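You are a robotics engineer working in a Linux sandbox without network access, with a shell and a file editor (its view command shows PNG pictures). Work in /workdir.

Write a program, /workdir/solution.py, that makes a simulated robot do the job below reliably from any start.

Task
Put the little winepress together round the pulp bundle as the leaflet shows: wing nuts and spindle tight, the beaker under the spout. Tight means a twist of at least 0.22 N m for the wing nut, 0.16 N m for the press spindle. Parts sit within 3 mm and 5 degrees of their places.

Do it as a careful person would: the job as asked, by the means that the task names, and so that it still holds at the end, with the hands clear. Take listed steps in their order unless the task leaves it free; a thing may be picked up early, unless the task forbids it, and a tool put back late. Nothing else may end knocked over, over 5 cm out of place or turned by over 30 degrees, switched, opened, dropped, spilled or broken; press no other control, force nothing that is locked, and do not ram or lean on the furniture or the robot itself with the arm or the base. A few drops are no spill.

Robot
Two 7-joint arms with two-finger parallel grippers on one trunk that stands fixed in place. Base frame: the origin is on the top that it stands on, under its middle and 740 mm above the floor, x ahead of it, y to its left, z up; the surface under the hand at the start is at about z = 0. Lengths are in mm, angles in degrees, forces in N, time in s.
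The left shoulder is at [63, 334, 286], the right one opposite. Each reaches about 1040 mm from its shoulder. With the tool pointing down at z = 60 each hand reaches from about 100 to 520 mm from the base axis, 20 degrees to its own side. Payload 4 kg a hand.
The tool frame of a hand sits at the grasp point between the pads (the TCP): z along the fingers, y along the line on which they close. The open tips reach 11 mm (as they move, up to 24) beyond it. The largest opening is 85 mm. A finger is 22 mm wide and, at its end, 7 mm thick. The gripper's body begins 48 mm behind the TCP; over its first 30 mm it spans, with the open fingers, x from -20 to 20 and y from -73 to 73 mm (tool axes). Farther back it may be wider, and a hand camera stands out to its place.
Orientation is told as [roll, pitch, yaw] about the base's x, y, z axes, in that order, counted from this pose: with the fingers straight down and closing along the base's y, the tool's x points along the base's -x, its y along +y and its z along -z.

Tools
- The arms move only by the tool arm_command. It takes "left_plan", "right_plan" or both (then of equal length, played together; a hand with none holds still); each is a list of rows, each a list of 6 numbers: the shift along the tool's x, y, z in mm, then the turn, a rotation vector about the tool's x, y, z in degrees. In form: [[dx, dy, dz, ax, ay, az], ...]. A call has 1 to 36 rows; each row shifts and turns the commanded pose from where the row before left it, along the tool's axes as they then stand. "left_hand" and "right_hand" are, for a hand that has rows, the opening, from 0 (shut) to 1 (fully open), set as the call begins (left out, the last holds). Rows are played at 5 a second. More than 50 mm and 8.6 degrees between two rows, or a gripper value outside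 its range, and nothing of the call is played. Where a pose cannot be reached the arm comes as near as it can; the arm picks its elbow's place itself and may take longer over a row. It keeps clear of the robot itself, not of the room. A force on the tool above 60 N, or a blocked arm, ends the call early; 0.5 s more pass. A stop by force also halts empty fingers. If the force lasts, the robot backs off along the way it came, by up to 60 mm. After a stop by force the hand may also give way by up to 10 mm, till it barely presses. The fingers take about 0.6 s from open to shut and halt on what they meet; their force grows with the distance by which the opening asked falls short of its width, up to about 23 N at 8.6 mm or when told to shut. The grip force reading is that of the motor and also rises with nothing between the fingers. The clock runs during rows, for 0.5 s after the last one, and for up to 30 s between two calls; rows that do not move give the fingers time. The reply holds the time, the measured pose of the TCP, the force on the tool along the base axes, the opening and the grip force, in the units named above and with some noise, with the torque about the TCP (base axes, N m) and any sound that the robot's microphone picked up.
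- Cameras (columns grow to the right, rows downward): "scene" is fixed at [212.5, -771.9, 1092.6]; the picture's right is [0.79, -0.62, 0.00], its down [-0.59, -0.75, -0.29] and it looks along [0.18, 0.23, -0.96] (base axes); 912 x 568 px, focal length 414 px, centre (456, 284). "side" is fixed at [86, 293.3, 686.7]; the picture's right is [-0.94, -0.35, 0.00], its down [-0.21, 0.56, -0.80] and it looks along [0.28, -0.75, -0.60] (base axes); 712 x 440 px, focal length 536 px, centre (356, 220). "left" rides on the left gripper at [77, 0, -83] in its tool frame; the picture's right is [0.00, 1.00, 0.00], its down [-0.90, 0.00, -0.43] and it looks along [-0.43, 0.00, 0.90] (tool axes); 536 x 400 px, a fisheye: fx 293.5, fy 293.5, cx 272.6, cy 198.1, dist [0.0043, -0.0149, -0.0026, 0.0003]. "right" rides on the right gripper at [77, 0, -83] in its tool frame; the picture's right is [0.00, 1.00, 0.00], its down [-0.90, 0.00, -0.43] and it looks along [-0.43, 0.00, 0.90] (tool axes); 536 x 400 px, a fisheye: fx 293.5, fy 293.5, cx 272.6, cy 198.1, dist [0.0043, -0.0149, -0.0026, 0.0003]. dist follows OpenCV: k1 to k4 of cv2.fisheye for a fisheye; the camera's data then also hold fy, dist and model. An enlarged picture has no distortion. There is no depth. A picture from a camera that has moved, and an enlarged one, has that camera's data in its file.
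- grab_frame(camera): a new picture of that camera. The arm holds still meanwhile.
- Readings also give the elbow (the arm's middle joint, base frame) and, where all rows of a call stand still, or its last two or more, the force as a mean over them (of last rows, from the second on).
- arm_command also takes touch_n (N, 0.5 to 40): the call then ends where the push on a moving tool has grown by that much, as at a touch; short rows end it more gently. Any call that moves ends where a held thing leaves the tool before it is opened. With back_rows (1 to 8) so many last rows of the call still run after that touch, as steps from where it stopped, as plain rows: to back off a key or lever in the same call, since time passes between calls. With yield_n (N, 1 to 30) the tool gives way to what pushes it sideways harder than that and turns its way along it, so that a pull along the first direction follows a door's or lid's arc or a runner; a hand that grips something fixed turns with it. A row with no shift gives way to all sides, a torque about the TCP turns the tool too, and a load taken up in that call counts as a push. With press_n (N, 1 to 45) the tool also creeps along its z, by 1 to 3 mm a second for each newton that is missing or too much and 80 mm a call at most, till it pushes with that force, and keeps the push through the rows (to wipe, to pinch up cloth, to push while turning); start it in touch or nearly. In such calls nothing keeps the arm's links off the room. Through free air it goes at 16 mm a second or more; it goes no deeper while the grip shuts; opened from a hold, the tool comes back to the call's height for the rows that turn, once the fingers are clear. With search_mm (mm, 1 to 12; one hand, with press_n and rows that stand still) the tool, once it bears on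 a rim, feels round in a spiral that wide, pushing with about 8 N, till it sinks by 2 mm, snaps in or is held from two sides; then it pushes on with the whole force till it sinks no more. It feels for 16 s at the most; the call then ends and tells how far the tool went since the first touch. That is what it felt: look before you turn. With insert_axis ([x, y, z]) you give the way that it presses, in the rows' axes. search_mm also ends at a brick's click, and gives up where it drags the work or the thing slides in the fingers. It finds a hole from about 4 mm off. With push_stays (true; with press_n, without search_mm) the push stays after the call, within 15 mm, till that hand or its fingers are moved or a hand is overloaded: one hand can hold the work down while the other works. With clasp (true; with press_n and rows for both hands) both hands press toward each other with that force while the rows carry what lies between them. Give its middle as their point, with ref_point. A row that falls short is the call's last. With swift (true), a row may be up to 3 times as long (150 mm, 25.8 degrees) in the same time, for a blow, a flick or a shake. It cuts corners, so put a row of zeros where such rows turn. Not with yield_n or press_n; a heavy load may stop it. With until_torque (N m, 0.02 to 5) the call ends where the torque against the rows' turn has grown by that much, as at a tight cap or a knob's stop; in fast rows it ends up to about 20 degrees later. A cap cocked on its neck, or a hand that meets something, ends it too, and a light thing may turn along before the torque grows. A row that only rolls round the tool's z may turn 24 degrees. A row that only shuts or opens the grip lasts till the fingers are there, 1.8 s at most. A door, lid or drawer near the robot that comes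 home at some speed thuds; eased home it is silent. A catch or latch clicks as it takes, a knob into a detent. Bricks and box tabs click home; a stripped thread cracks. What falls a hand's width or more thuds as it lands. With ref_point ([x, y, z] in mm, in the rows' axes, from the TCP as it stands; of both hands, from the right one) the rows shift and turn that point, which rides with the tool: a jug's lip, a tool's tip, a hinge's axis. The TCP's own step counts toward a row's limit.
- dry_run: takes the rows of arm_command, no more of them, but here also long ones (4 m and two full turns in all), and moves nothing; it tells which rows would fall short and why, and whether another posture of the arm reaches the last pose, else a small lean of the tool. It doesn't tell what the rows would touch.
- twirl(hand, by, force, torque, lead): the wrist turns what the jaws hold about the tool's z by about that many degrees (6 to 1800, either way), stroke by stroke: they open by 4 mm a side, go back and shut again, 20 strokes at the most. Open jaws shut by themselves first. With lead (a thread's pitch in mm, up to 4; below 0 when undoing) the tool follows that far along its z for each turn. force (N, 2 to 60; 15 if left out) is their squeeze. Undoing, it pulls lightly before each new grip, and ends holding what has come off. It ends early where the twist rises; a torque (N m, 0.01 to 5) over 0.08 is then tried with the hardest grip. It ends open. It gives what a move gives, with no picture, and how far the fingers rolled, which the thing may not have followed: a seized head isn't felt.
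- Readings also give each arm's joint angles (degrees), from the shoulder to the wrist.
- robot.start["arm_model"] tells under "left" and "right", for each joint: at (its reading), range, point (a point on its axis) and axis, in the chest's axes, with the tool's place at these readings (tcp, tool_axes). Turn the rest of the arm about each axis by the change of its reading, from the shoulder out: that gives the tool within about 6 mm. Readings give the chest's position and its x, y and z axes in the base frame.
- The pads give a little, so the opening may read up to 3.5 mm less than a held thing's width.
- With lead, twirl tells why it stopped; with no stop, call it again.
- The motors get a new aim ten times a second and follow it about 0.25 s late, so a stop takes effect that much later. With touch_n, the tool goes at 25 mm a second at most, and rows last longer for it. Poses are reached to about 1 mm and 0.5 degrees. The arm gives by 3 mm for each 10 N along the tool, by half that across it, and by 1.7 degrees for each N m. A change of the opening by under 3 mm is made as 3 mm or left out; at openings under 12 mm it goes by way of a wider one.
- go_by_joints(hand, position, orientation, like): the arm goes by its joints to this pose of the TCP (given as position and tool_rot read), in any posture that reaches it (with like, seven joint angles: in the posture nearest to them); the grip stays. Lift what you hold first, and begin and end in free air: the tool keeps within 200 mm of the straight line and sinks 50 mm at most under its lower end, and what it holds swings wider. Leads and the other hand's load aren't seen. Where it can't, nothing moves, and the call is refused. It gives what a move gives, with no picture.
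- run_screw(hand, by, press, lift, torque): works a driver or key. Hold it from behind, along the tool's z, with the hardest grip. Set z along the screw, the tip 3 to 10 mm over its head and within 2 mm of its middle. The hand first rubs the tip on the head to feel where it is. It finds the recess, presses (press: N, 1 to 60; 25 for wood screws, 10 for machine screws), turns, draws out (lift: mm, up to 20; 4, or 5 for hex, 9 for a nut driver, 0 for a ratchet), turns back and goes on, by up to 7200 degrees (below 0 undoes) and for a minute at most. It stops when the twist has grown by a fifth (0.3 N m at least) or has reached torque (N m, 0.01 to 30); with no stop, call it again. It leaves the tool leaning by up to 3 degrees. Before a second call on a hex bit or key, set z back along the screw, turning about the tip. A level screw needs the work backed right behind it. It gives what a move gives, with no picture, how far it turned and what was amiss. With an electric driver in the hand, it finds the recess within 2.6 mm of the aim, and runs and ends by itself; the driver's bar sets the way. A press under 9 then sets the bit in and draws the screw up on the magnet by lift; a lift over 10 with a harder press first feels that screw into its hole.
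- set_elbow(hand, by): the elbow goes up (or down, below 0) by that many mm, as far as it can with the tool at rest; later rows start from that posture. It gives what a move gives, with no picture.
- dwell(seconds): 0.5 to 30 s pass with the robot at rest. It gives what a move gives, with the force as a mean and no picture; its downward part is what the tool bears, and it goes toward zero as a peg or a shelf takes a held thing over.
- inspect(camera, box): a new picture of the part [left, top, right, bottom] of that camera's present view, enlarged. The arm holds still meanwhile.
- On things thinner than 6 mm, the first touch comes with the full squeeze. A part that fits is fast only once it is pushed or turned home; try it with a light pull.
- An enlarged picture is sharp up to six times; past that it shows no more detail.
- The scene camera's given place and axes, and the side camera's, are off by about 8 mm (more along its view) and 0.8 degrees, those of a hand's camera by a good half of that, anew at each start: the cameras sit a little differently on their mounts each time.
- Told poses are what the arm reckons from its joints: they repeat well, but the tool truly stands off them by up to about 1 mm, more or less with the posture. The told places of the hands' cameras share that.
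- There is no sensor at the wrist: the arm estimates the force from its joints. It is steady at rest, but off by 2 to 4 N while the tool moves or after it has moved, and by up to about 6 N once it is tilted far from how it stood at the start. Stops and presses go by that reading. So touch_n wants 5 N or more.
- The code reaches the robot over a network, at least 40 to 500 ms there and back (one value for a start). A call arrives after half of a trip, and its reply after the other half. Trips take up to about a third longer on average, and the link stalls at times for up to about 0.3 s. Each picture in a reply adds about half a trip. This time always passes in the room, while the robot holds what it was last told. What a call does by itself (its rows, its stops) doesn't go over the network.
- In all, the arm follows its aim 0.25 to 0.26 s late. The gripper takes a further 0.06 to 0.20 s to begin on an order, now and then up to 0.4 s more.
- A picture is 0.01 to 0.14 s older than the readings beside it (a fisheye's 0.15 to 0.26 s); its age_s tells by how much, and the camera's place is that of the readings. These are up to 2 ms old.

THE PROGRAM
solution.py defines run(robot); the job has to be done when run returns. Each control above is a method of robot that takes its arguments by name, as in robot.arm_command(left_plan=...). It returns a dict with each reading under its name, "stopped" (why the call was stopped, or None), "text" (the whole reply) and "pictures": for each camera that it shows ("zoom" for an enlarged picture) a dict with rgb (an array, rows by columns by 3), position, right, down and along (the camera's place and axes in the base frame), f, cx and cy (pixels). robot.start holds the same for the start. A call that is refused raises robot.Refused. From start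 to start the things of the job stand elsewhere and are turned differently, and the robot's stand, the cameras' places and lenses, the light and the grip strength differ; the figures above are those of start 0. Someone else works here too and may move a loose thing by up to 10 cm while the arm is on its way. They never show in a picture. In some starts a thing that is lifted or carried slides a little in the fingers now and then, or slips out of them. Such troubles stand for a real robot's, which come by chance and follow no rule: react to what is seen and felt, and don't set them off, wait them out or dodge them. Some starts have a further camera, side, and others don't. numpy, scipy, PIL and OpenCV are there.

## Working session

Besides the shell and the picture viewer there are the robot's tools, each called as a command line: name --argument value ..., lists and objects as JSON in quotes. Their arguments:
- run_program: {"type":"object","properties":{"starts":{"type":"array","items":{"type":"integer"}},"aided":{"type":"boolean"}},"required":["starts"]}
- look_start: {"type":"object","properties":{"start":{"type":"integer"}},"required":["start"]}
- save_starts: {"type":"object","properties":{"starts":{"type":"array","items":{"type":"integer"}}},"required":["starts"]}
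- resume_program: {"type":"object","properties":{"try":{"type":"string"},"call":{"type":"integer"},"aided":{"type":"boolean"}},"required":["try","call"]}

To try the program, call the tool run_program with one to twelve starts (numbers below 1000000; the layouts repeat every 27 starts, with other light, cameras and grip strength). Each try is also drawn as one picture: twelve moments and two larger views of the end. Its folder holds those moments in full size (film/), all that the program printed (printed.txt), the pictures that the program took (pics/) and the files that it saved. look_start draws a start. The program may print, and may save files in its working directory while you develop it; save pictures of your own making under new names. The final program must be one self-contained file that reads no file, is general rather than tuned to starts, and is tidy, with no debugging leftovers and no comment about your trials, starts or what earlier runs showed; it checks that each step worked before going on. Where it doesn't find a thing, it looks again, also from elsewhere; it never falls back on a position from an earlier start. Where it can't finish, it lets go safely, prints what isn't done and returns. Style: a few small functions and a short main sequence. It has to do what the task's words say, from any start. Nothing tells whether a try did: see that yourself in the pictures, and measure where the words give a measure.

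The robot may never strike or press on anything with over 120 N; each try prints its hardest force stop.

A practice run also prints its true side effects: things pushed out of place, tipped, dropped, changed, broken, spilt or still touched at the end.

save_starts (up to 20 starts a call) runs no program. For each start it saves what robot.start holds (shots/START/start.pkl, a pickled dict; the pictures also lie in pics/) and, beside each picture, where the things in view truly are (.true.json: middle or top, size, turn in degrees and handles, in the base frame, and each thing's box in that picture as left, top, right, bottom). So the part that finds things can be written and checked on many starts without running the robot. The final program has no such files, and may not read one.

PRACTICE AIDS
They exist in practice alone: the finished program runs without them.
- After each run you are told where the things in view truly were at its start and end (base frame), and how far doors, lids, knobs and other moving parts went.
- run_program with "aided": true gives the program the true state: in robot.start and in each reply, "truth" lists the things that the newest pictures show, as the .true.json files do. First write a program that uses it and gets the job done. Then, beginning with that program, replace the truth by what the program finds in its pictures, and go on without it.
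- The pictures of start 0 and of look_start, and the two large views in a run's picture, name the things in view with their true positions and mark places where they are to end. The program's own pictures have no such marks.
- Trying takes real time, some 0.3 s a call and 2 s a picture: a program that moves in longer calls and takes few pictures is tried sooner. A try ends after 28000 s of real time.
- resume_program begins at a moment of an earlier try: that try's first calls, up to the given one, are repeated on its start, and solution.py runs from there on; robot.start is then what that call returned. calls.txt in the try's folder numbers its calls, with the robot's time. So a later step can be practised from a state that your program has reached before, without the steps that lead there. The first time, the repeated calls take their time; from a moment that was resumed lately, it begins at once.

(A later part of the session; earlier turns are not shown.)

```bash
cd /workdir && sed -n 860,1250p solution.py
```

```text
class Bench:
    """The hand, and what is known of the things on the table."""

    def __init__(self, robot):
        self.robot, self.hand = robot, Hand(robot)
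        self.lens = robot.start['pictures']['right']
        View.mount, View.error = inv(self.hand.at) @ camera_pose(self.lens), np.eye(4)
        self.parts, self.first_views, self.open_spots = [], [], []
        self.table = self.end = None  # the table's colour, and the y at which this job's part of it ends
        self.held = self.hold = self.pinched = None  # the part in the fingers, its pose there and their opening

    @property
    def base(self):
        return self.parts[0]

    def all(self, name):
        return [part for part in self.parts if part.kind.name == name]

    def things(self, *but):
        return [(TRUNK, np.eye(4))] + [(part.kind.shape, part.X) for part in self.parts if part not in but]

    def near(self, X, reach, *but):
        """The things that may hide something at X."""
        return [(shape, Y) for shape, Y in self.things(*but)[1:]
                if norm(placed(Y, shape.skin)[:, :2] - X[:2, 3], axis=1).min() < reach]

    def racked(self, part):
        pockets = self.all('rack')[0].X @ POCKETS
        return (part.kind.name == 'stave' and part is not self.held and tilt(part.X) < 10
                and norm((pockets - part.X)[:, :3, 3], axis=1).min() < 12)

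    def riders(self, stand):
        """A thing and the parts that move with it."""
        return [part for part in self.parts if part is stand or stand is self.base and part.done
                or stand.kind.name == 'rack' and self.racked(part)]

    def look(self, points=None):
        """A new picture: enlarged round the points, if they take up a small part of it."""
        size = np.array(self.lens['rgb'].shape[1::-1])
        camera = self.hand.at @ View.mount
        uv = [0 * size, size] if points is None else to_pixels(self.lens, placed(inv(camera), points))
        low, high = np.clip([np.min(uv, 0) - 20, np.max(uv, 0) + 20], 0, size)
        half = max(50, *(high - low) / 2)
        if half > 180:
            reply = self.robot.grab_frame(camera='right')
        else:
            middle = np.clip((low + high) / 2, half, size - half)
            reply = self.robot.inspect(camera='right', box=[int(n) for n in (*middle - half, *middle + half)])
        load = [(self.held.kind.shape, self.hold)] if self.held and points is None else []
        return View(next(iter(reply['pictures'].values())), self.hand.width, load)

    def travel(self, goal, width=None):
        """Take the hand and what it holds to goal, clear of all things."""
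        hand, room = self.hand, Room(self.things(self.held))
        points = np.vstack([gripper(round(w)).skin for w in (hand.width, width or hand.width)]
                           + ([placed(self.hold, self.held.kind.shape.skin)] if self.held else []))
        hand.lift_elbow()
        if norm(gap(hand.aim, hand.at)) > 2:  # a push leaves the aim uncertain
            hand.aim = hand.at
        for attempt in range(2):
            cost, path = min(((room.cost(path, points), path) for path in routes(hand.aim, goal)), key=itemgetter(0))
            if cost < np.inf and hand.can_follow(path):
                stopped = hand.play([*path[1:], goal], width)
                if stopped:
                    raise Failed(stopped)
                if norm(gap(hand.at, goal)) < 4:
                    return hand.lift_elbow()
            if not attempt:
                self.unfold(goal)
        raise Failed('the arm has no way there')

    def aside(self, X):
        """The shift that takes a part at X out from under the spout; none if it is not there."""
        under = norm((self.base.X @ UNDER_SPOUT - X)[:3, 3]) < 30
        return pose(*-28 * under * self.base.X[:3, 1])

    def check_grip(self):
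        """Make sure that the held part is still between the fingers."""
        if self.hand.width < self.pinched * 0.4:
            part, self.held = self.held, None
            part.X = self.hand.at @ self.hold
            self.search(part)
            raise Failed(f'the {part.kind.name} has slipped out')

    def let_go(self, part, width):
        """Open the fingers to that width and draw them back from a part."""
        if self.held:
            part.X, self.held = self.hand.at @ self.hold, None
        self.hand.grip(width)
        back = self.hand.aim @ pose(z=-22 * (tilt(self.hand.aim) < 140))  # leaning fingers may be under a handle
        self.hand.play(through([self.hand.aim, *way_out(back, self.aside(part.X), 15, HOVER)], 20))
        self.hand.grip(85)

    def unfold(self, goal):
        """Rise, and take an easy posture high above goal, or else on the hand's own side."""
        self.hand.move(raised(self.hand.aim, max(0, 380 - self.hand.aim[2, 3])))
        _, swing, *_, yaw = to_polar(self.hand.aim)
        for polar in (overhead(to_polar(goal), 400, 0), (310, swing, 400, 0, 0, yaw)):
            with suppress(Failed):
                return self.hand.go_by_joints(from_polar(polar))

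    def park_left(self):
        """Take the left arm out of the way."""
        x, y, z = self.robot.start['left_position']
        corners = np.array([pose(x, y, z), pose(460, y, 420), pose(380, 330, 450, 30), pose(150, 680, 450, 100)]) @ DOWN
        path = np.concatenate([corners[:1], through(corners, 45)])
        reply = self.robot.arm_command(left_plan=gap(path[:-1], path[1:]).tolist())
        if reply['left_position'][1] < 330:
            raise Failed('the left arm does not get out of the way')

    def overview(self, again=False):
        """Wide pictures of the whole table."""
        views = []
        for T in lookouts(again)[::1 if bearing(self.hand.aim[:3, 3] - SHOULDER) < 0 else -1]:
            self.travel(T, None if self.held else 85)
            views.append(self.look())
        return views

    def guesses(self, kind, chart, lost):
        """Poses that a part of that kind may have, each with how far off it may be."""
        holder, places = HOLDERS.get(kind.name, ('', ()))
        poses = chart.matches(kind, lost) + [stand.X @ X for stand in self.all(holder) for X in places]
        if kind.name == 'base':
            poses = np.concatenate([spun(X, 180) for X in poses[:2]])  # only the spout tells its front from its back
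        seats = [self.base.X @ seat for seat in SEATS.get(kind.name, ()) if lost]
        return [(X, 3) for X in poses] + [(X, 2 if kind.period else 15) for X in seats]

    def find(self, name, chart, last):
        """The pose at which a chart best shows a further part of that kind, or None; it was last seen at last."""
        kind, found = KINDS[name], [(0.06, None)]
        for X, reach in self.guesses(kind, chart, last is not None):
            others = self.near(X, 150)
            views = clearest(chart.views, placed(X, kind.shape.skin[::5]), others)
            if name == 'base':
                X, quality = fit(PRESS, X, views[:1], (6, 6, 5, 0.7, 0.7, 3))
            else:
                X, quality = kind.fit(X, views, others, reach)
            if name == 'leaflet' and X[:2, 0] @ X[:2, 3] < 300:
                continue  # it stands behind the work and faces the robot
            if all(norm(part.centre - kind.centre(X)) > 18 for part in self.all(name)):
                away = 0 if last is None else norm((X - last)[:2, 3])
                found.append((quality * chart.likeness(kind, X) / (1 + (away / 400) ** 2), X))
        return max(found, key=itemgetter(0))[1]

    def discover(self, name, chart, last=None):
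        """The pose of a further part of that kind; what the chart does not show is looked for from elsewhere."""
        X = self.find(name, chart, last)
        if X is None:
            X = self.find(name, Chart(self.overview(again=True), self.things(), chart.news), last)
        if X is None:
            raise Lost(f'the {name} is not to be seen')
        return X

    def take_stock(self, again):
        """Find the press, the parts and what is in the way, and calibrate the camera."""
        self.parts, self.first_views = [], self.overview(again)
        for names in (('base', 'leaflet'),
                      ('rack', 'block', 'beam', 'hoop', 'follower', 'bundle', 'beaker', 'spindle', 'nut', 'nut')):
            chart = Chart(self.first_views, self.things())
            for name in names:
                self.parts.append(Part(KINDS[name], self.discover(name, chart)))
            if 'base' in names:
                self.calibrate(self.base)
        self.open_spots, self.table = chart.open_spots(), chart.table
        self.end = max(part.skin[:, 1].max() for part in self.parts[2:]) + 70
        self.parts += [Part(KINDS['stave'], self.all('rack')[0].X @ pocket) for pocket in POCKETS]

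    def survey(self):
        """Clear the view and take stock; if that fails, once more from elsewhere."""
        self.park_left()
        self.hand.go_by_joints(lookouts(False)[1])
        try:
            self.take_stock(again=False)
        except Failed:
            self.take_stock(again=True)

    def search(self, part):
        """Find a part that is not where it was thought to be; returns how far from there it is."""
        part.searches += 1
        if part.searches > 10:
            raise Lost(f'the {part.kind.name} is lost')
        views, known, riders = self.overview(), self.parts, self.riders(part)
        self.parts = [other for other in known if other not in riders and other is not self.held]
        try:
            chart, earlier = Chart(views, self.things()), Chart(self.first_views, self.things())
            chart.news = partial(chart.changes, earlier=earlier, X=part.X, reach=part.kind.radius + 30, end=self.end)
            X = self.discover(part.kind.name, chart, part.X)
        finally:
            self.parts = known
        if tilt(X) < 45:
            X = min(spun(X, part.kind.period or 360), key=lambda X: norm(gap(part.X, X)))
        before, shift = part.centre, X @ inv(part.X)
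        for rider in riders:
            rider.X = shift @ rider.X
        if part.kind.pinches:
            self.scan(part)
        return norm(part.centre - before)

    def peer(self, part):
        """Go to where the hand camera sees most of what lies round a part, and take a picture of that."""
        poses = np.array([pose(*part.centre, yaw, lean) @ DOWN @ pose(z=-back)
                          for yaw, lean, back in product(range(0, 360, 30), (15, -10, -30), (100, 170, 240))])
        things, ring = Group(self.near(part.X, 150, part) + self.things()[:1]), circle(25, 0, corners=8) + part.centre
        hidden = np.array([things.hides(ring, eye, 0).mean() for eye in (poses @ View.mount)[:, :3, 3]])
        costs = effort(poses, Room(self.things()), 72, np.eye(4), 0) + 6 * hidden + poses[:, 2, 3] / 150
        with suppress(Failed):
            self.travel(poses[costs.argmin()], 85)
        return self.look(circle(50 + part.kind.radius, 0) + part.centre)

    def resting_spots(self, part, view):
        """The places round a part, on the table or on top of things, at which a view could show it."""
        spots = box(range(-48, 49, 3), range(-48, 49, 3), (0,)) + part.centre * (1, 1, 0)
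        tops = np.median(Room(self.things(part)).height(spots[:, None] + circle(9, 0, corners=6)), axis=1) - 1
        spots = np.vstack([spots, (spots + np.outer(tops, (0, 0, 1)))[tops > 2]])
        for twin in self.all(part.kind.name):
            spots = spots[(norm(spots[:, :2] - twin.centre[:2], axis=1) > 15) | (twin is part)]
        return spots[view.shows(spots + (0, 0, 10), self.near(part.X, 150, part))]

    def scan(self, part):
        """Look for a part round where it was, however it may rest there; returns whether it was found."""
        def tint(poses):
            colours = sample(view.image, view.pixels(poses, kind.spots)) - self.table
            return kind.likeness(colours, tilt(poses[0]) > 45).mean(1)

        kind, view, others, found = part.kind, self.peer(part), self.near(part.X, 150, part), []
        spots, blur = self.resting_spots(part, view), 1.3 * view.lens['f'] / norm(view.camera[:3, 3] - part.centre)
        for X in kind.stances(True, 5) if len(spots) else ():
            poses = step(np.hstack([spots, 0 * spots])) @ X
            points, normals = view.edges(kind.shape, pose(*part.centre) @ X, ())
            scores = agreement([view], [(points[::3], normals[::3])], poses, blur) * tint(poses)
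            found.append((scores.max(), poses[scores.argmax()]))
        fits = [kind.fit(X, [view], others, 3, 3) for _, X in sorted(found, key=itemgetter(0))[-6:]]
        for X, quality in sorted(fits, key=lambda fitted: -fitted[1] * tint(fitted[0][None])[0])[:1]:
            if quality > kind.match and tint(X[None]) > 0.15:
                part.X = min(spun(X, kind.period or 360), key=lambda X: norm(gap(part.X, X)))
                return True
        return False

    def seek(self, part):
        """Find a part anew, round where it was or else anywhere; returns how much its pose has changed."""
        before = part.X
        if not self.scan(part):
            self.search(part)
        return norm(gap(before, part.X))

    def sight(self, part, reach):
        """Put the pose of a part right by a close look, or else seek it; returns whether it was there."""
        view, rack = self.look(part.skin), self.all('rack')[0]
        if self.racked(part):
            self.check_stand(rack, view)
        seen = self.locate(part, view, reach)
        if not seen and not (self.racked(part) and self.search(rack) > 8):
            self.seek(part)
        return seen

    def locate(self, part, view, reach=2, slack=None):
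        """Put the pose of a part right by a close view; returns whether it is there."""
        kind, others = part.kind, self.near(part.X, 150, part)
        doubts = [(reach, slack), (9, 2), (4, 10)]
        if self.racked(part) or part.done:
            doubts = [(2, 2, 20) if part.done else (1.5, slack)]
        X, quality = narrowest((kind.fit(part.X, [view], others, *doubt) for doubt in doubts), 1.3 * kind.match)
        if quality > kind.match:
            part.X = X
        return quality > kind.match

    def check_hold(self, view):
        """Put right how the held part sits in the fingers; returns whether it shows there."""
        kind, pivot = self.held.kind, view.tool @ pose(z=15)
        fits = (fit(kind.shape, view.tool @ self.hold, [view], (slide, 0.7, slide, skew, swing, skew), (), pivot)
                for slide, swing, skew in ((1.3, 1, 0.8), (3, 4, 1), (6, 8, 1), (5, 18, 9)))
        X, quality = narrowest(fits, 1.5 * kind.match)
        if quality > kind.match:
            self.hold = inv(view.tool) @ X
        return quality > kind.match

    def check_stand(self, stand, view, *loose):
        """Put right where the press or the rack stands, with all that it holds; returns whether it is there."""
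        riders = [part for part in self.riders(stand) if part not in loose]
        group = Group([(part.kind.shape, inv(stand.X) @ part.X) for part in riders])
        others = [(part.kind.shape, part.X) for part in loose]
        others += [(self.held.kind.shape, view.tool @ self.hold)] if self.held else []
        fits = (fit(group, raised(stand.X, -stand.X[2, 3]), [view], (far, far, 1, 0, 0, turn), others)
                for far, turn in ((1.5, 0.3), (6, 2)))
        X, quality = narrowest(fits, 1.6 * stand.kind.match)
        shift = X @ inv(stand.X)
        for part in riders if quality > stand.kind.match else ():
            part.X = shift @ part.X
        return quality > stand.kind.match

    def calibrate(self, base):
        """Look at the press from several sides, to learn its place and how the camera sits."""
        views, swing = [], bearing(base.X[:3, 3] - SHOULDER)
        for yaw, height in ((35, 330), (95, 190), (155, 330), (215, 190), (275, 330)):
            T = pose(*base.X[:2, 3], height, swing + yaw) @ pose(-30, 0, 0, 0, 10) @ DOWN
            if strain(T) < 1.5:
                self.travel(T)
                views.append(self.look(placed(base.X, np.vstack([circle(95, 70), circle(30, 4, 0, -116)]))))
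        fingers = finger_faces(self.hand.grip(20))
        close_up = self.look(placed(self.hand.at, fingers.marks[:, :3]))
        base.X, base.done = calibrate(views, base.X, close_up, fingers), True


# ---------------------------------------------------------------- choosing grips

CLEARANCE = 13  # by so much the fingers open wider than a part, to take it and to let it go
HOVER = 55  # the hand looks at a part from this far above its grip

Grip = namedtuple('Grip', 'cost T width job seat')  # a tool pose, and the seat of the job that it is good for


class Job:
    """The poses in which a part may end; it is lowered into them from rise above.

    They ride with the press unless they are on_table. The part may be let go from drop above them and
    tipped by cant, or where it stops within depth of them (within sure, unless it was felt in), and has to
    sit no more than within to their side. A loose part can be slid about there.
    """

    def __init__(self, seats, rise, depth, sure=None, within=3, drop=0, cant=np.eye(4), loose=False, on_table=False):
        self.seats, self.rise, self.depth, self.sure = np.array(seats), rise, depth, sure or depth
        self.within, self.drop, self.cant, self.loose, self.on_table = within, drop, cant, loose, on_table
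        self.extra = 0  # what each seat costs beyond the effort of working there

    def frame(self, bench):
        return np.eye(4) if self.on_table else bench.base.X

    def release(self, bench, seat):
        """The pose in which a part is let go for a seat."""
        return raised(self.frame(bench) @ seat @ self.cant, self.drop)


def grips(kind, pinches, X):
    """The tool poses from which a part at X can be pinched, each with the width to expect."""
    for frame, width, depth, most in pinches:
        C = X @ frame
        most = 10 if abs(C[2, 1]) > 0.23 else most  # the corner of a leaning pad misses a slanting part
        for side, lean in product((1, -1) if abs(C[2, 1]) < 0.45 else (), range(-most, most + 1, 5)):
            level = pose(*C[:3, 3], bearing(side * C[:3, 1]) - 90)
            sin, cos = abs(np.sin(np.radians(lean))), np.cos(np.radians(lean))
            x = min(0.15 * abs(lean), 11 - depth * sin)  # towards the lower corner of the leaning pad
            z = finger_reach(width) - (depth - (11 - x) * sin) / cos
            T = level @ pose(pitch=lean) @ DOWN @ pose(x * np.sign(lean), 0, -z)
            sight = (C - T @ View.mount)[:3, 3]
            if abs(sight @ X[:3, 2]) <= np.cos(np.radians(kind.askance)) * norm(sight):
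                yield T, width


def effort(T, room, width, aside, rise):
    """How awkward it is to work at tool poses T and to get away from them; infinite where it can't be done."""
    cost = strain(T) + 0.5 * strain(aside @ raised(T, rise)) + ((180 - tilt(T)) / 45) ** 2
    cost[tilt(T) < 112] = np.inf
    points, fine = np.vstack([gripper(round(w)).skin for w in (width, width + CLEARANCE)]), np.isfinite(cost)
    tips, body, T = points[points[:, 2] > -12], points[points[:, 2] <= -12], T[fine]
    barred = (room.hits(raised(T, 8), tips) | room.hits(raised(T, -3), body)
              | room.hits(aside @ raised(T, HOVER - 3), gripper(85).skin))
    arm = np.linspace(SHOULDER, (T @ pose(z=-HAND))[:, :3, 3], 16)[5:]
    close = room.hits(T, body[body[:, 2] < -45], wide=True) + 2 * (arm[..., 2] - 55 < room.height(arm, True)).any(0)
    cost[fine] += np.where(barred, np.inf, close)
    return cost


def easiest_seat(bench, job, hold, width, room):
    """The cost of the easiest seat of a job for a part that is held like that, and that seat."""
    key = job, width, *hold.round(2).flat
    if key not in room.easiest:
        goals = job.release(bench, job.seats)
        T = goals @ inv(hold)
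        costs = job.extra + effort(T, room, width, bench.aside(goals[0]), job.rise) + abs(joints(T)[6]) / 300
        costs += 2 * job.on_table * (np.maximum(strain(T), strain(raised(T, job.rise))) > 0.6)  # the hold may shift
        room.easiest[key] = costs.min(), job.seats[costs.argmin()]
    return room.easiest[key]


def best_grip(bench, part, X, job, room):
    """The easiest grip that takes a part from X to a seat of the job; grips tried before count as harder."""
    kind, best = part.kind, Grip(np.inf, None, None, job, None)
    options = list(grips(kind, kind.pinches + kind.weak * job.on_table, X))
    for width in dict.fromkeys(width for _, width in options):
        T = np.array([T for T, w in options if w == width])
        cost = effort(T, room, width, bench.aside(X), HOVER) + norm(gap(bench.hand.aim, T)[:, 3:], axis=1) / 300
        cost += sum(norm(gap(failed, T)[:, 3:], axis=1) < 12 for failed in part.tried)
        for i in np.argsort(cost):
            if cost[i] < best.cost:
                more, seat = easiest_seat(bench, job, inv(T[i]) @ X, width, room)
                best = min(best, Grip(cost[i] + more, T[i], width, job, seat), key=lambda grip: grip.cost)
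        if best.cost < np.inf:
            break
    return best
```

```bash
cd /workdir && sed -n 1250,1630p solution.py
```

```text
    return best


def stops(bench, part, room):
    """Where a part can be set down to be gripped anew: first upright, then lying."""
    def on_table(rest, cant=np.eye(4)):
        poses = [pose(*spot[:2], 0, yaw) @ rest for spot in spots for yaw in range(0, 360, 30)]
        free = [X for X in poses if not room.hits(raised(X, 16), skin, wide=True)]
        return Job(free[:60], 25, 8, drop=2, cant=cant, on_table=True)

    kind, skin = part.kind, part.kind.shape.skin
    vacated = [X[:3, 3] for name in ('hoop', 'follower', 'beam') for X in bench.all(name)[0].homes]
    spots = sorted((part.centre, *vacated, *bench.open_spots), key=lambda spot: norm(spot - part.centre))
    upright = [on_table(pose())]
    if kind.name == 'stave':
        pockets = [X for pocket in POCKETS for X in spun(bench.all('rack')[0].X @ pocket, 180)]
        upright.insert(0, Job([X for X in pockets if not room.hits(raised(X, 35), skin)], 35, 10, on_table=True))
    if kind.name == 'nut':  # it rights itself from such a tilt
        upright += [on_table(pose(), pose(z=4, roll=roll)) for roll in (25, -25)]
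    if kind.name == 'spindle':
        upright = [Job(spun(bench.all('block')[0].X @ IN_BLOCK[0], 30), 45, 14, on_table=True)]
    lying = [on_table(rest) for rest in kind.rests + kind.falls if tilt(rest) > 45]
    return [stop for stop in upright + lying if len(stop.seats)]


def plan_drag(bench, part, room):
    """The tool pose at which to touch a part on its top, and the shift that takes it most into the open."""
    def crowding(shift):
        way = placed(step(np.outer(np.arange(1, 7) / 6, gap(np.eye(4), shift))), skin + (0, 0, 3))
        return (5 * (way[..., 2] < room.height(way)).mean() + (way[-1, :, 2] + 13 < room.height(way[-1], True)).mean()
                + abs(norm(way[-1, :, :2].mean(0) - SHOULDER[:2]) - 400) / 500)

    skin, ends = part.skin, np.ptp(part.kind.shape.skin, axis=0)
    along = part.X[:2, ends.argmax()] * max(0, ends.max() / 2 - 15)
    T = np.array([pose(*part.centre[:2] + share * along, skin[:, 2].max(), yaw, lean) @ DOWN @ pose(z=-finger_reach(0))
                  for share, yaw, lean in product((0, 1, -1), range(0, 360, 20), (0, 15, -15, 30, -30))])
    first = effort(T, room, 0, np.eye(4), HOVER) + np.arange(len(T)) / len(T) / 5
    for shift in sorted((pose(*way) for way in circle(70, 0, corners=16)), key=crowding)[:6]:
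        costs = first + effort(shift @ T, room, 0, np.eye(4), HOVER)
        if np.isfinite(costs).any():
            return T[costs.argmin()], shift
    raise Lost(f'the {part.kind.name} lies out of reach')


def plan(bench, part, job):
    """The grip for the job itself, or else for a stop on the way to it; None if there is neither."""
    room, further = Room(bench.things(part)), [job]
    grip = best_grip(bench, part, part.X, job, room)
    for stop in stops(bench, part, room) if grip.T is None else ():
        costs = norm(stop.seats[:, :2, 3] - part.centre[:2], axis=1) / 200 + np.min(
            [[best_grip(bench, part, X, onward, room).cost + 5 * (onward is not job) for X in stop.seats]
             for onward in further], axis=0)
        if np.isfinite(costs).any():
            stop.extra = costs - costs.min()
            grip = best_grip(bench, part, part.X, stop, room)
            further.append(stop)
        if grip.T is not None:
            break
    return None if grip.T is None else grip


# ---------------------------------------------------------------- picking and placing

def hover(bench, part, grip):
    """Go above a part, for the grip like that one which suits it as it is now seen. Returns that grip, if any."""
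    kind, X = part.kind, raised(part.X, grip.job.drop / 2 * (part.X[2, 3] > 100))  # the hoop, but no stave with it
    poses = [T for T, width in grips(kind, kind.pinches + kind.weak, X)
             if width == grip.width and norm(gap(grip.T, T)[3:]) < 20]
    if not poses:
        return None
    T = min(poses, key=lambda T: norm(gap(grip.T, T) * (0.2, 0.2, 0.2, 1, 1, 1)))
    bench.hand.move(bench.hand.toward(bench.aside(X) @ raised(T, HOVER)), wait=2)
    return grip._replace(T=T)


def drag(bench, part):
    """Draw a part on the table into the open, with the shut fingertips pressed on its top."""
    hand, room = bench.hand, Room(bench.things(part))
    T, shift = plan_drag(bench, part, room)
    bench.travel(raised(T, HOVER), 0)
    if hand.move(raised(T, -8), 10, touch_n=6):
        hand.press(line(hand.aim, shift @ hand.aim, 6))
        part.X = shift @ part.X
    hand.move(raised(hand.aim, HOVER), 20)
    hand.grip(85)


def approach(bench, part, job):
    """Hover over a part until two looks agree on its place. Returns the grip for it."""
    for _ in range(3):
        grip = plan(bench, part, job)
        if grip is None:
            break
        part.tried.append(grip.T)
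        bench.travel(bench.aside(part.X) @ raised(grip.T, HOVER), 85)
        for look in range(4):
            before, seen = part.centre, bench.sight(part, 2 if look else 4)
            shift = norm(part.centre[:2] - before[:2])
            grip = seen and shift < 10 and hover(bench, part, grip)
            if not grip:
                break
            if look and shift < 2.5:
                return grip
    if bench.seek(part) < 25 and part.centre[2] < 40:
        drag(bench, part)
    raise Failed(f'the {part.kind.name} cannot be gripped where it lies')


def close_on(bench, part, grip):
    """From its hover, bring the fingers down round a part and shut them. If they miss it, they go back."""
    hand, aside = bench.hand, bench.aside(part.X)
    hand.grip(grip.width + CLEARANCE)
    hand.play(through(way_out(inv(aside) @ raised(hand.aim, -HOVER), aside, 15, HOVER)[::-1], 10), touch_n=10)
    caught = hand.at[2, 3] < grip.T[2, 3] + 5 and abs(hand.grip(0) - grip.width) < 4
    if not caught:
        bench.let_go(part, grip.width + CLEARANCE)
    return caught


def pick(bench, part, grip):
    """From its hover, take hold of a part, lift it, and see that it has come along as it should."""
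    hand, aside = bench.hand, bench.aside(part.X)
    if not close_on(bench, part, grip):
        if len(part.tried) % 3 == 0:  # what was taken for it may be something else
            bench.search(part)
        raise Failed(f'the fingers missed the {part.kind.name}')
    bench.held, bench.hold, bench.pinched = part, inv(hand.at) @ part.X, hand.width
    if part.X[2, 3] < 20:
        part.homes.append(part.X)
    slowly = through(way_out(hand.aim, aside, 4, 20), 5)
    hand.play([*slowly, *line(slowly[-1], raised(slowly[-1], max(30, np.ptp(part.skin[:, 2]) - 8)), 20)])
    bench.check_grip()
    if not bench.check_hold(bench.look(placed(hand.at @ bench.hold, part.kind.shape.skin))):
        raise Failed(f'the {part.kind.name} is not held as it should be')


def lower(hand, end, job, aside):
    """Bring the hand down to end, feeling for the way in if need be. Returns whether it has got there."""
    T = hand.toward(end)
    corners = way_out(T, aside, 4, job.rise)[:0:-1]
    if hand.move(corners[0], wait=1):
        return False
    hand.play(through([*corners, raised(T, -5 - job.drop)], 10), touch_n=8)
    touch, home = raised(hand.aim, 2), hand.at[2, 3] < end[2, 3] + job.sure
    for _ in range(3):  # the crossbeam may find one stud at a time
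        if home or aside[:2, 3].any() or not hand.feel():
            break
        home = hand.at[2, 3] < end[2, 3] + job.depth
    if home and norm((hand.at - end)[:2, 3]) < 8:
        return True
    hand.play(through([hand.aim, touch, aside @ raised(T, touch[2, 3] - T[2, 3]), corners[0]], 10))
    return False


def line_up(bench, job, seat):
    """Hover over a seat of a job until a look finds the held part right above it."""
    def above():
        X = job.release(bench, seat)
        return bench.aside(X) @ raised(X, job.rise) @ inv(bench.hold)

    kind = bench.held.kind
    for _ in range(3):
        bench.travel(above())
        bench.check_grip()
        places = bench.hand.at @ bench.hold, job.frame(bench) @ seat
        view = bench.look(np.vstack([placed(X, kind.shape.skin) for X in places]))
        if not (bench.check_hold(view) or job.on_table):
            break
        seen = job.on_table or bench.check_stand(bench.base, view) or bench.check_stand(bench.base, bench.look())
        if not seen and bench.search(bench.base) < 8:
            raise Failed('the press does not show clearly')
        if norm(gap(bench.hand.at, above())) < 8:
            return
    raise Failed(f'the {kind.name} has slid in the fingers')


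def put(bench, job, seat):
    """Lower the held part onto a seat of a job and let go."""
    part = bench.held
    for _ in range(2):
        line_up(bench, job, seat)
        X = job.frame(bench) @ seat
        if lower(bench.hand, job.release(bench, seat) @ inv(bench.hold), job, bench.aside(X)):
            bench.let_go(part, bench.pinched + CLEARANCE)
            part.X = X
            return
    raise Failed(f'the {part.kind.name} does not go into its place')


def set_aside(bench):
    """Put the held part down, back where it came from if that can be done."""
    hand, part = bench.hand, bench.held
    room = Room(bench.things(part))
    for stop in (Job(part.homes[-1:], 35, 10, on_table=True), *stops(bench, part, room)):
        with suppress(Failed):
            if bench.held and len(stop.seats):
                bench.check_grip()
                cost, seat = easiest_seat(bench, stop, bench.hold, bench.pinched, room)
                if cost < np.inf:
                    put(bench, stop, seat)
    if bench.held:
        hand.move(raised(hand.aim, 20 - hand.aim[2, 3]), 20, touch_n=6)
        bench.let_go(part, bench.pinched + CLEARANCE)


def offset(bench, part, seat, within):
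    """How far to the side of its seat on the press a part is seen; infinite unless it is upright and down."""
    view = bench.look(np.vstack([part.skin, placed(bench.base.X, circle(70, 70))]))
    if bench.locate(part, view, 2, 1.5):
        bench.check_stand(bench.base, view, part)
        shift, ray = part.centre - part.kind.centre(bench.base.X @ seat), part.centre - view.camera[:3, 3]
        if abs(shift[2]) < 4 and tilt(part.X) < 1.6 * within:
            return shift[:2] - ray[:2] * shift[2] / min(ray[2], -0.6 * norm(ray))  # its distance shows least well
    return np.full(2, np.inf)


def nudge(bench, part, grip, beyond):
    """Take hold of a part that stands on the press below the hand, and slide it onto its seat and so far beyond."""
    hand, grip = bench.hand, hover(bench, part, grip._replace(T=bench.hand.aim))
    if not (grip and close_on(bench, part, grip)):
        return
    for _ in range(3):
        shift = offset(bench, part, grip.seat, grip.job.within) - beyond
        if not 1 < norm(shift) < 12:
            break
        before = hand.at
        hand.move(pose(*-shift) @ hand.aim, 2, wait=1)
        part.X = hand.at @ inv(before) @ part.X
    bench.let_go(part, grip.width + CLEARANCE)


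def settle(bench, part, grip):
    """See that a part sits on its seat; one that stands loose there is nudged to its middle."""
    job, beyond = grip.job, np.zeros(2)
    shift = offset(bench, part, grip.seat, job.within)
    for near in (1.7, 2.1, 2.5) * job.loose:
        if near < norm(shift) < 12:
            nudge(bench, part, grip, beyond)
            shift = offset(bench, part, grip.seat, job.within)
            beyond = -0.7 * shift.clip(-3, 3)  # it may creep back as it is let go
    if norm(shift) > job.within:
        raise Failed(f'the {part.kind.name} sits badly')
    part.done, part.seat = True, grip.seat


def install(bench, part, job):
    """Bring a part to one of the seats of a job and see that it sits there."""
    trouble = Failed(f'the {part.kind.name} cannot be brought upright')
    for _ in range(10):
        try:
            grip = approach(bench, part, job)
            pick(bench, part, grip)
            put(bench, grip.job, grip.seat)
            if grip.job is job:
                return settle(bench, part, grip)
            bench.locate(part, bench.look(part.skin), 4)  # it may have rolled
            part.tried.clear()
        except Lost:
            raise
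        except Failed as error:
            trouble = error
            if bench.held:
                set_aside(bench)
    raise trouble


def fit_all(bench, name, every, **way):
    """Put each part of a kind on a free seat, turned by any multiple of every; one that fails gets a later turn."""
    queue = sorted(bench.all(name), key=lambda part: norm(part.X[:2, 3] - SHOULDER[:2]))
    for part in queue:
        taken = [other.seat for other in bench.all(name) if other.done]
        free = [seat for seat in SEATS[name] if all(norm((seat - X)[:2, 3]) > 15 for X in taken)]
        try:
            install(bench, part, Job(np.concatenate([spun(seat, every) for seat in free]), **way))
        except Failed:
            if queue.count(part) > 1:
                raise
            queue.append(part)


# ---------------------------------------------------------------- tightening

TIGHT = 0.4  # N m; more than is asked, since the twist is read only roughly


def straddle(bench, part, tips, hub, wide):
    """Bring the open fingers down beside the hub of a nut or the spindle, their tips at that height."""
    def over_hub():
        return spun(pose(*part.X[:2, 3], tips + finger_reach(hub), bearing(part.X[:3, 0])), 180) @ DOWN

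    hand = bench.hand
    bench.travel(raised(min(over_hub(), key=lambda T: abs(joints(T)[6] - 15)), HOVER), 85)
    if not bench.locate(part, bench.look(part.skin)):
        raise Failed(f'the {part.kind.name} does not show on the press')
    T = min(over_hub(), key=lambda T: norm(gap(hand.aim, T)))
    hand.move(hand.toward(raised(T, HOVER)), wait=2, width=wide)
    if hand.move(raised(hand.aim, -HOVER), 10, touch_n=10) and hand.at[2, 3] > T[2, 3] + 3:
        bench.let_go(part, wide)
        raise Failed(f'the fingers do not get round the {part.kind.name}')


def screw_down(hand, hub, wide, pitch, travel):
    """Turn what is between the fingers, half a turn at a time. Returns whether it has come tight."""
    idle, height = [hand.twist], hand.aim[2, 3]
    for stroke in range(22):
        free = hand.at
        if abs(hand.grip(0) - hub) > 5:
            return False
        start, turn, nearly = hand.at, joints(hand.aim)[6] + 90, (stroke + 2.5) * pitch / 2 > travel
        stopped = hand.roll(turn, 7 if nearly else 12, pitch * turn / 360, until_torque=0.35)
        for _ in range(14 if stopped else 0):
            hand.roll(3.5, 2)
            if hand.twist - np.median(idle) > TIGHT:
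                return True
        shift = ((start + hand.at) / 2 - free)[:2, 3]  # a hand that is off the axis is drawn round it
        if turn > 150 and not stopped and 0.8 < norm(shift) < 6:
            hand.move(pose(*shift) @ hand.aim)
        back = 180 if joints(hand.aim)[6] < -30 else 0
        hand.roll(-back, 18, hand.aim[2, 3] - height, wait=3, width=wide)
        idle.append(hand.twist)
    return False


def tighten(bench, name, tips, hub, pitch, travel):
    """Screw each part of a kind down by travel, until it is tight, and see that it has gone down."""
    for part in bench.all(name):
        wide, seat = 2 * part.kind.shape.skin[:, 0].max() + 14, raised(part.seat, -travel)
        for _ in range(3):
            straddle(bench, part, tips, hub, wide)
            tight = screw_down(bench.hand, hub, wide, pitch, travel)
            part.X = pose(*bench.hand.at[:2, 3], seat[2, 3], bearing(bench.hand.at[:3, 0]) + 25 * tight)
            bench.let_go(part, wide)
            if norm(offset(bench, part, seat, 4)) < 8 and tight:
                break
        else:
            raise Failed(f'the {name} does not come tight')


# ---------------------------------------------------------------- the job

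def withdraw(bench):
    """Put down what the hand still holds, and take the hand clear."""
    if bench.held:
        set_aside(bench)
    with suppress(Failed):
        bench.travel(min(lookouts(False), key=lambda T: norm(gap(bench.hand.aim, T))), 85)


STEPS = (
    ('finding the parts', Bench.survey),
    ('bundle', partial(fit_all, name='bundle', every=15, rise=50, depth=10, loose=True)),
    ('staves', partial(fit_all, name='stave', every=180, rise=105, depth=7)),
    ('hoop', partial(fit_all, name='hoop', every=15, rise=38, depth=4, drop=6.5, loose=True)),
    ('follower', partial(fit_all, name='follower', every=15, rise=60, depth=12, loose=True)),
    ('crossbeam', partial(fit_all, name='beam', every=180, rise=45, depth=6)),
    ('wing nuts', partial(fit_all, name='nut', every=15, rise=25, depth=2.5, sure=0.8)),
    ('tightening the wing nuts', partial(tighten, name='nut', tips=193, hub=18.5, pitch=1.25, travel=7.5)),
    ('spindle', partial(fit_all, name='spindle', every=15, rise=45, depth=5.5, within=5)),
    ('tightening the spindle', partial(tighten, name='spindle', tips=203, hub=21, pitch=1.75, travel=10.5)),
    ('beaker', partial(fit_all, name='beaker', every=15, rise=70, depth=6, loose=True)),
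)


def run(robot):
    bench = Bench(robot)
    for number, (_, action) in enumerate(STEPS):
        try:
            action(bench)
        except (Failed, robot.Refused) as error:
            print(f'Stopped: {error}. Not done:', ', '.join(name for name, _ in STEPS[number:]))
            break
    else:
        print('The winepress is together.')
    withdraw(bench)
```

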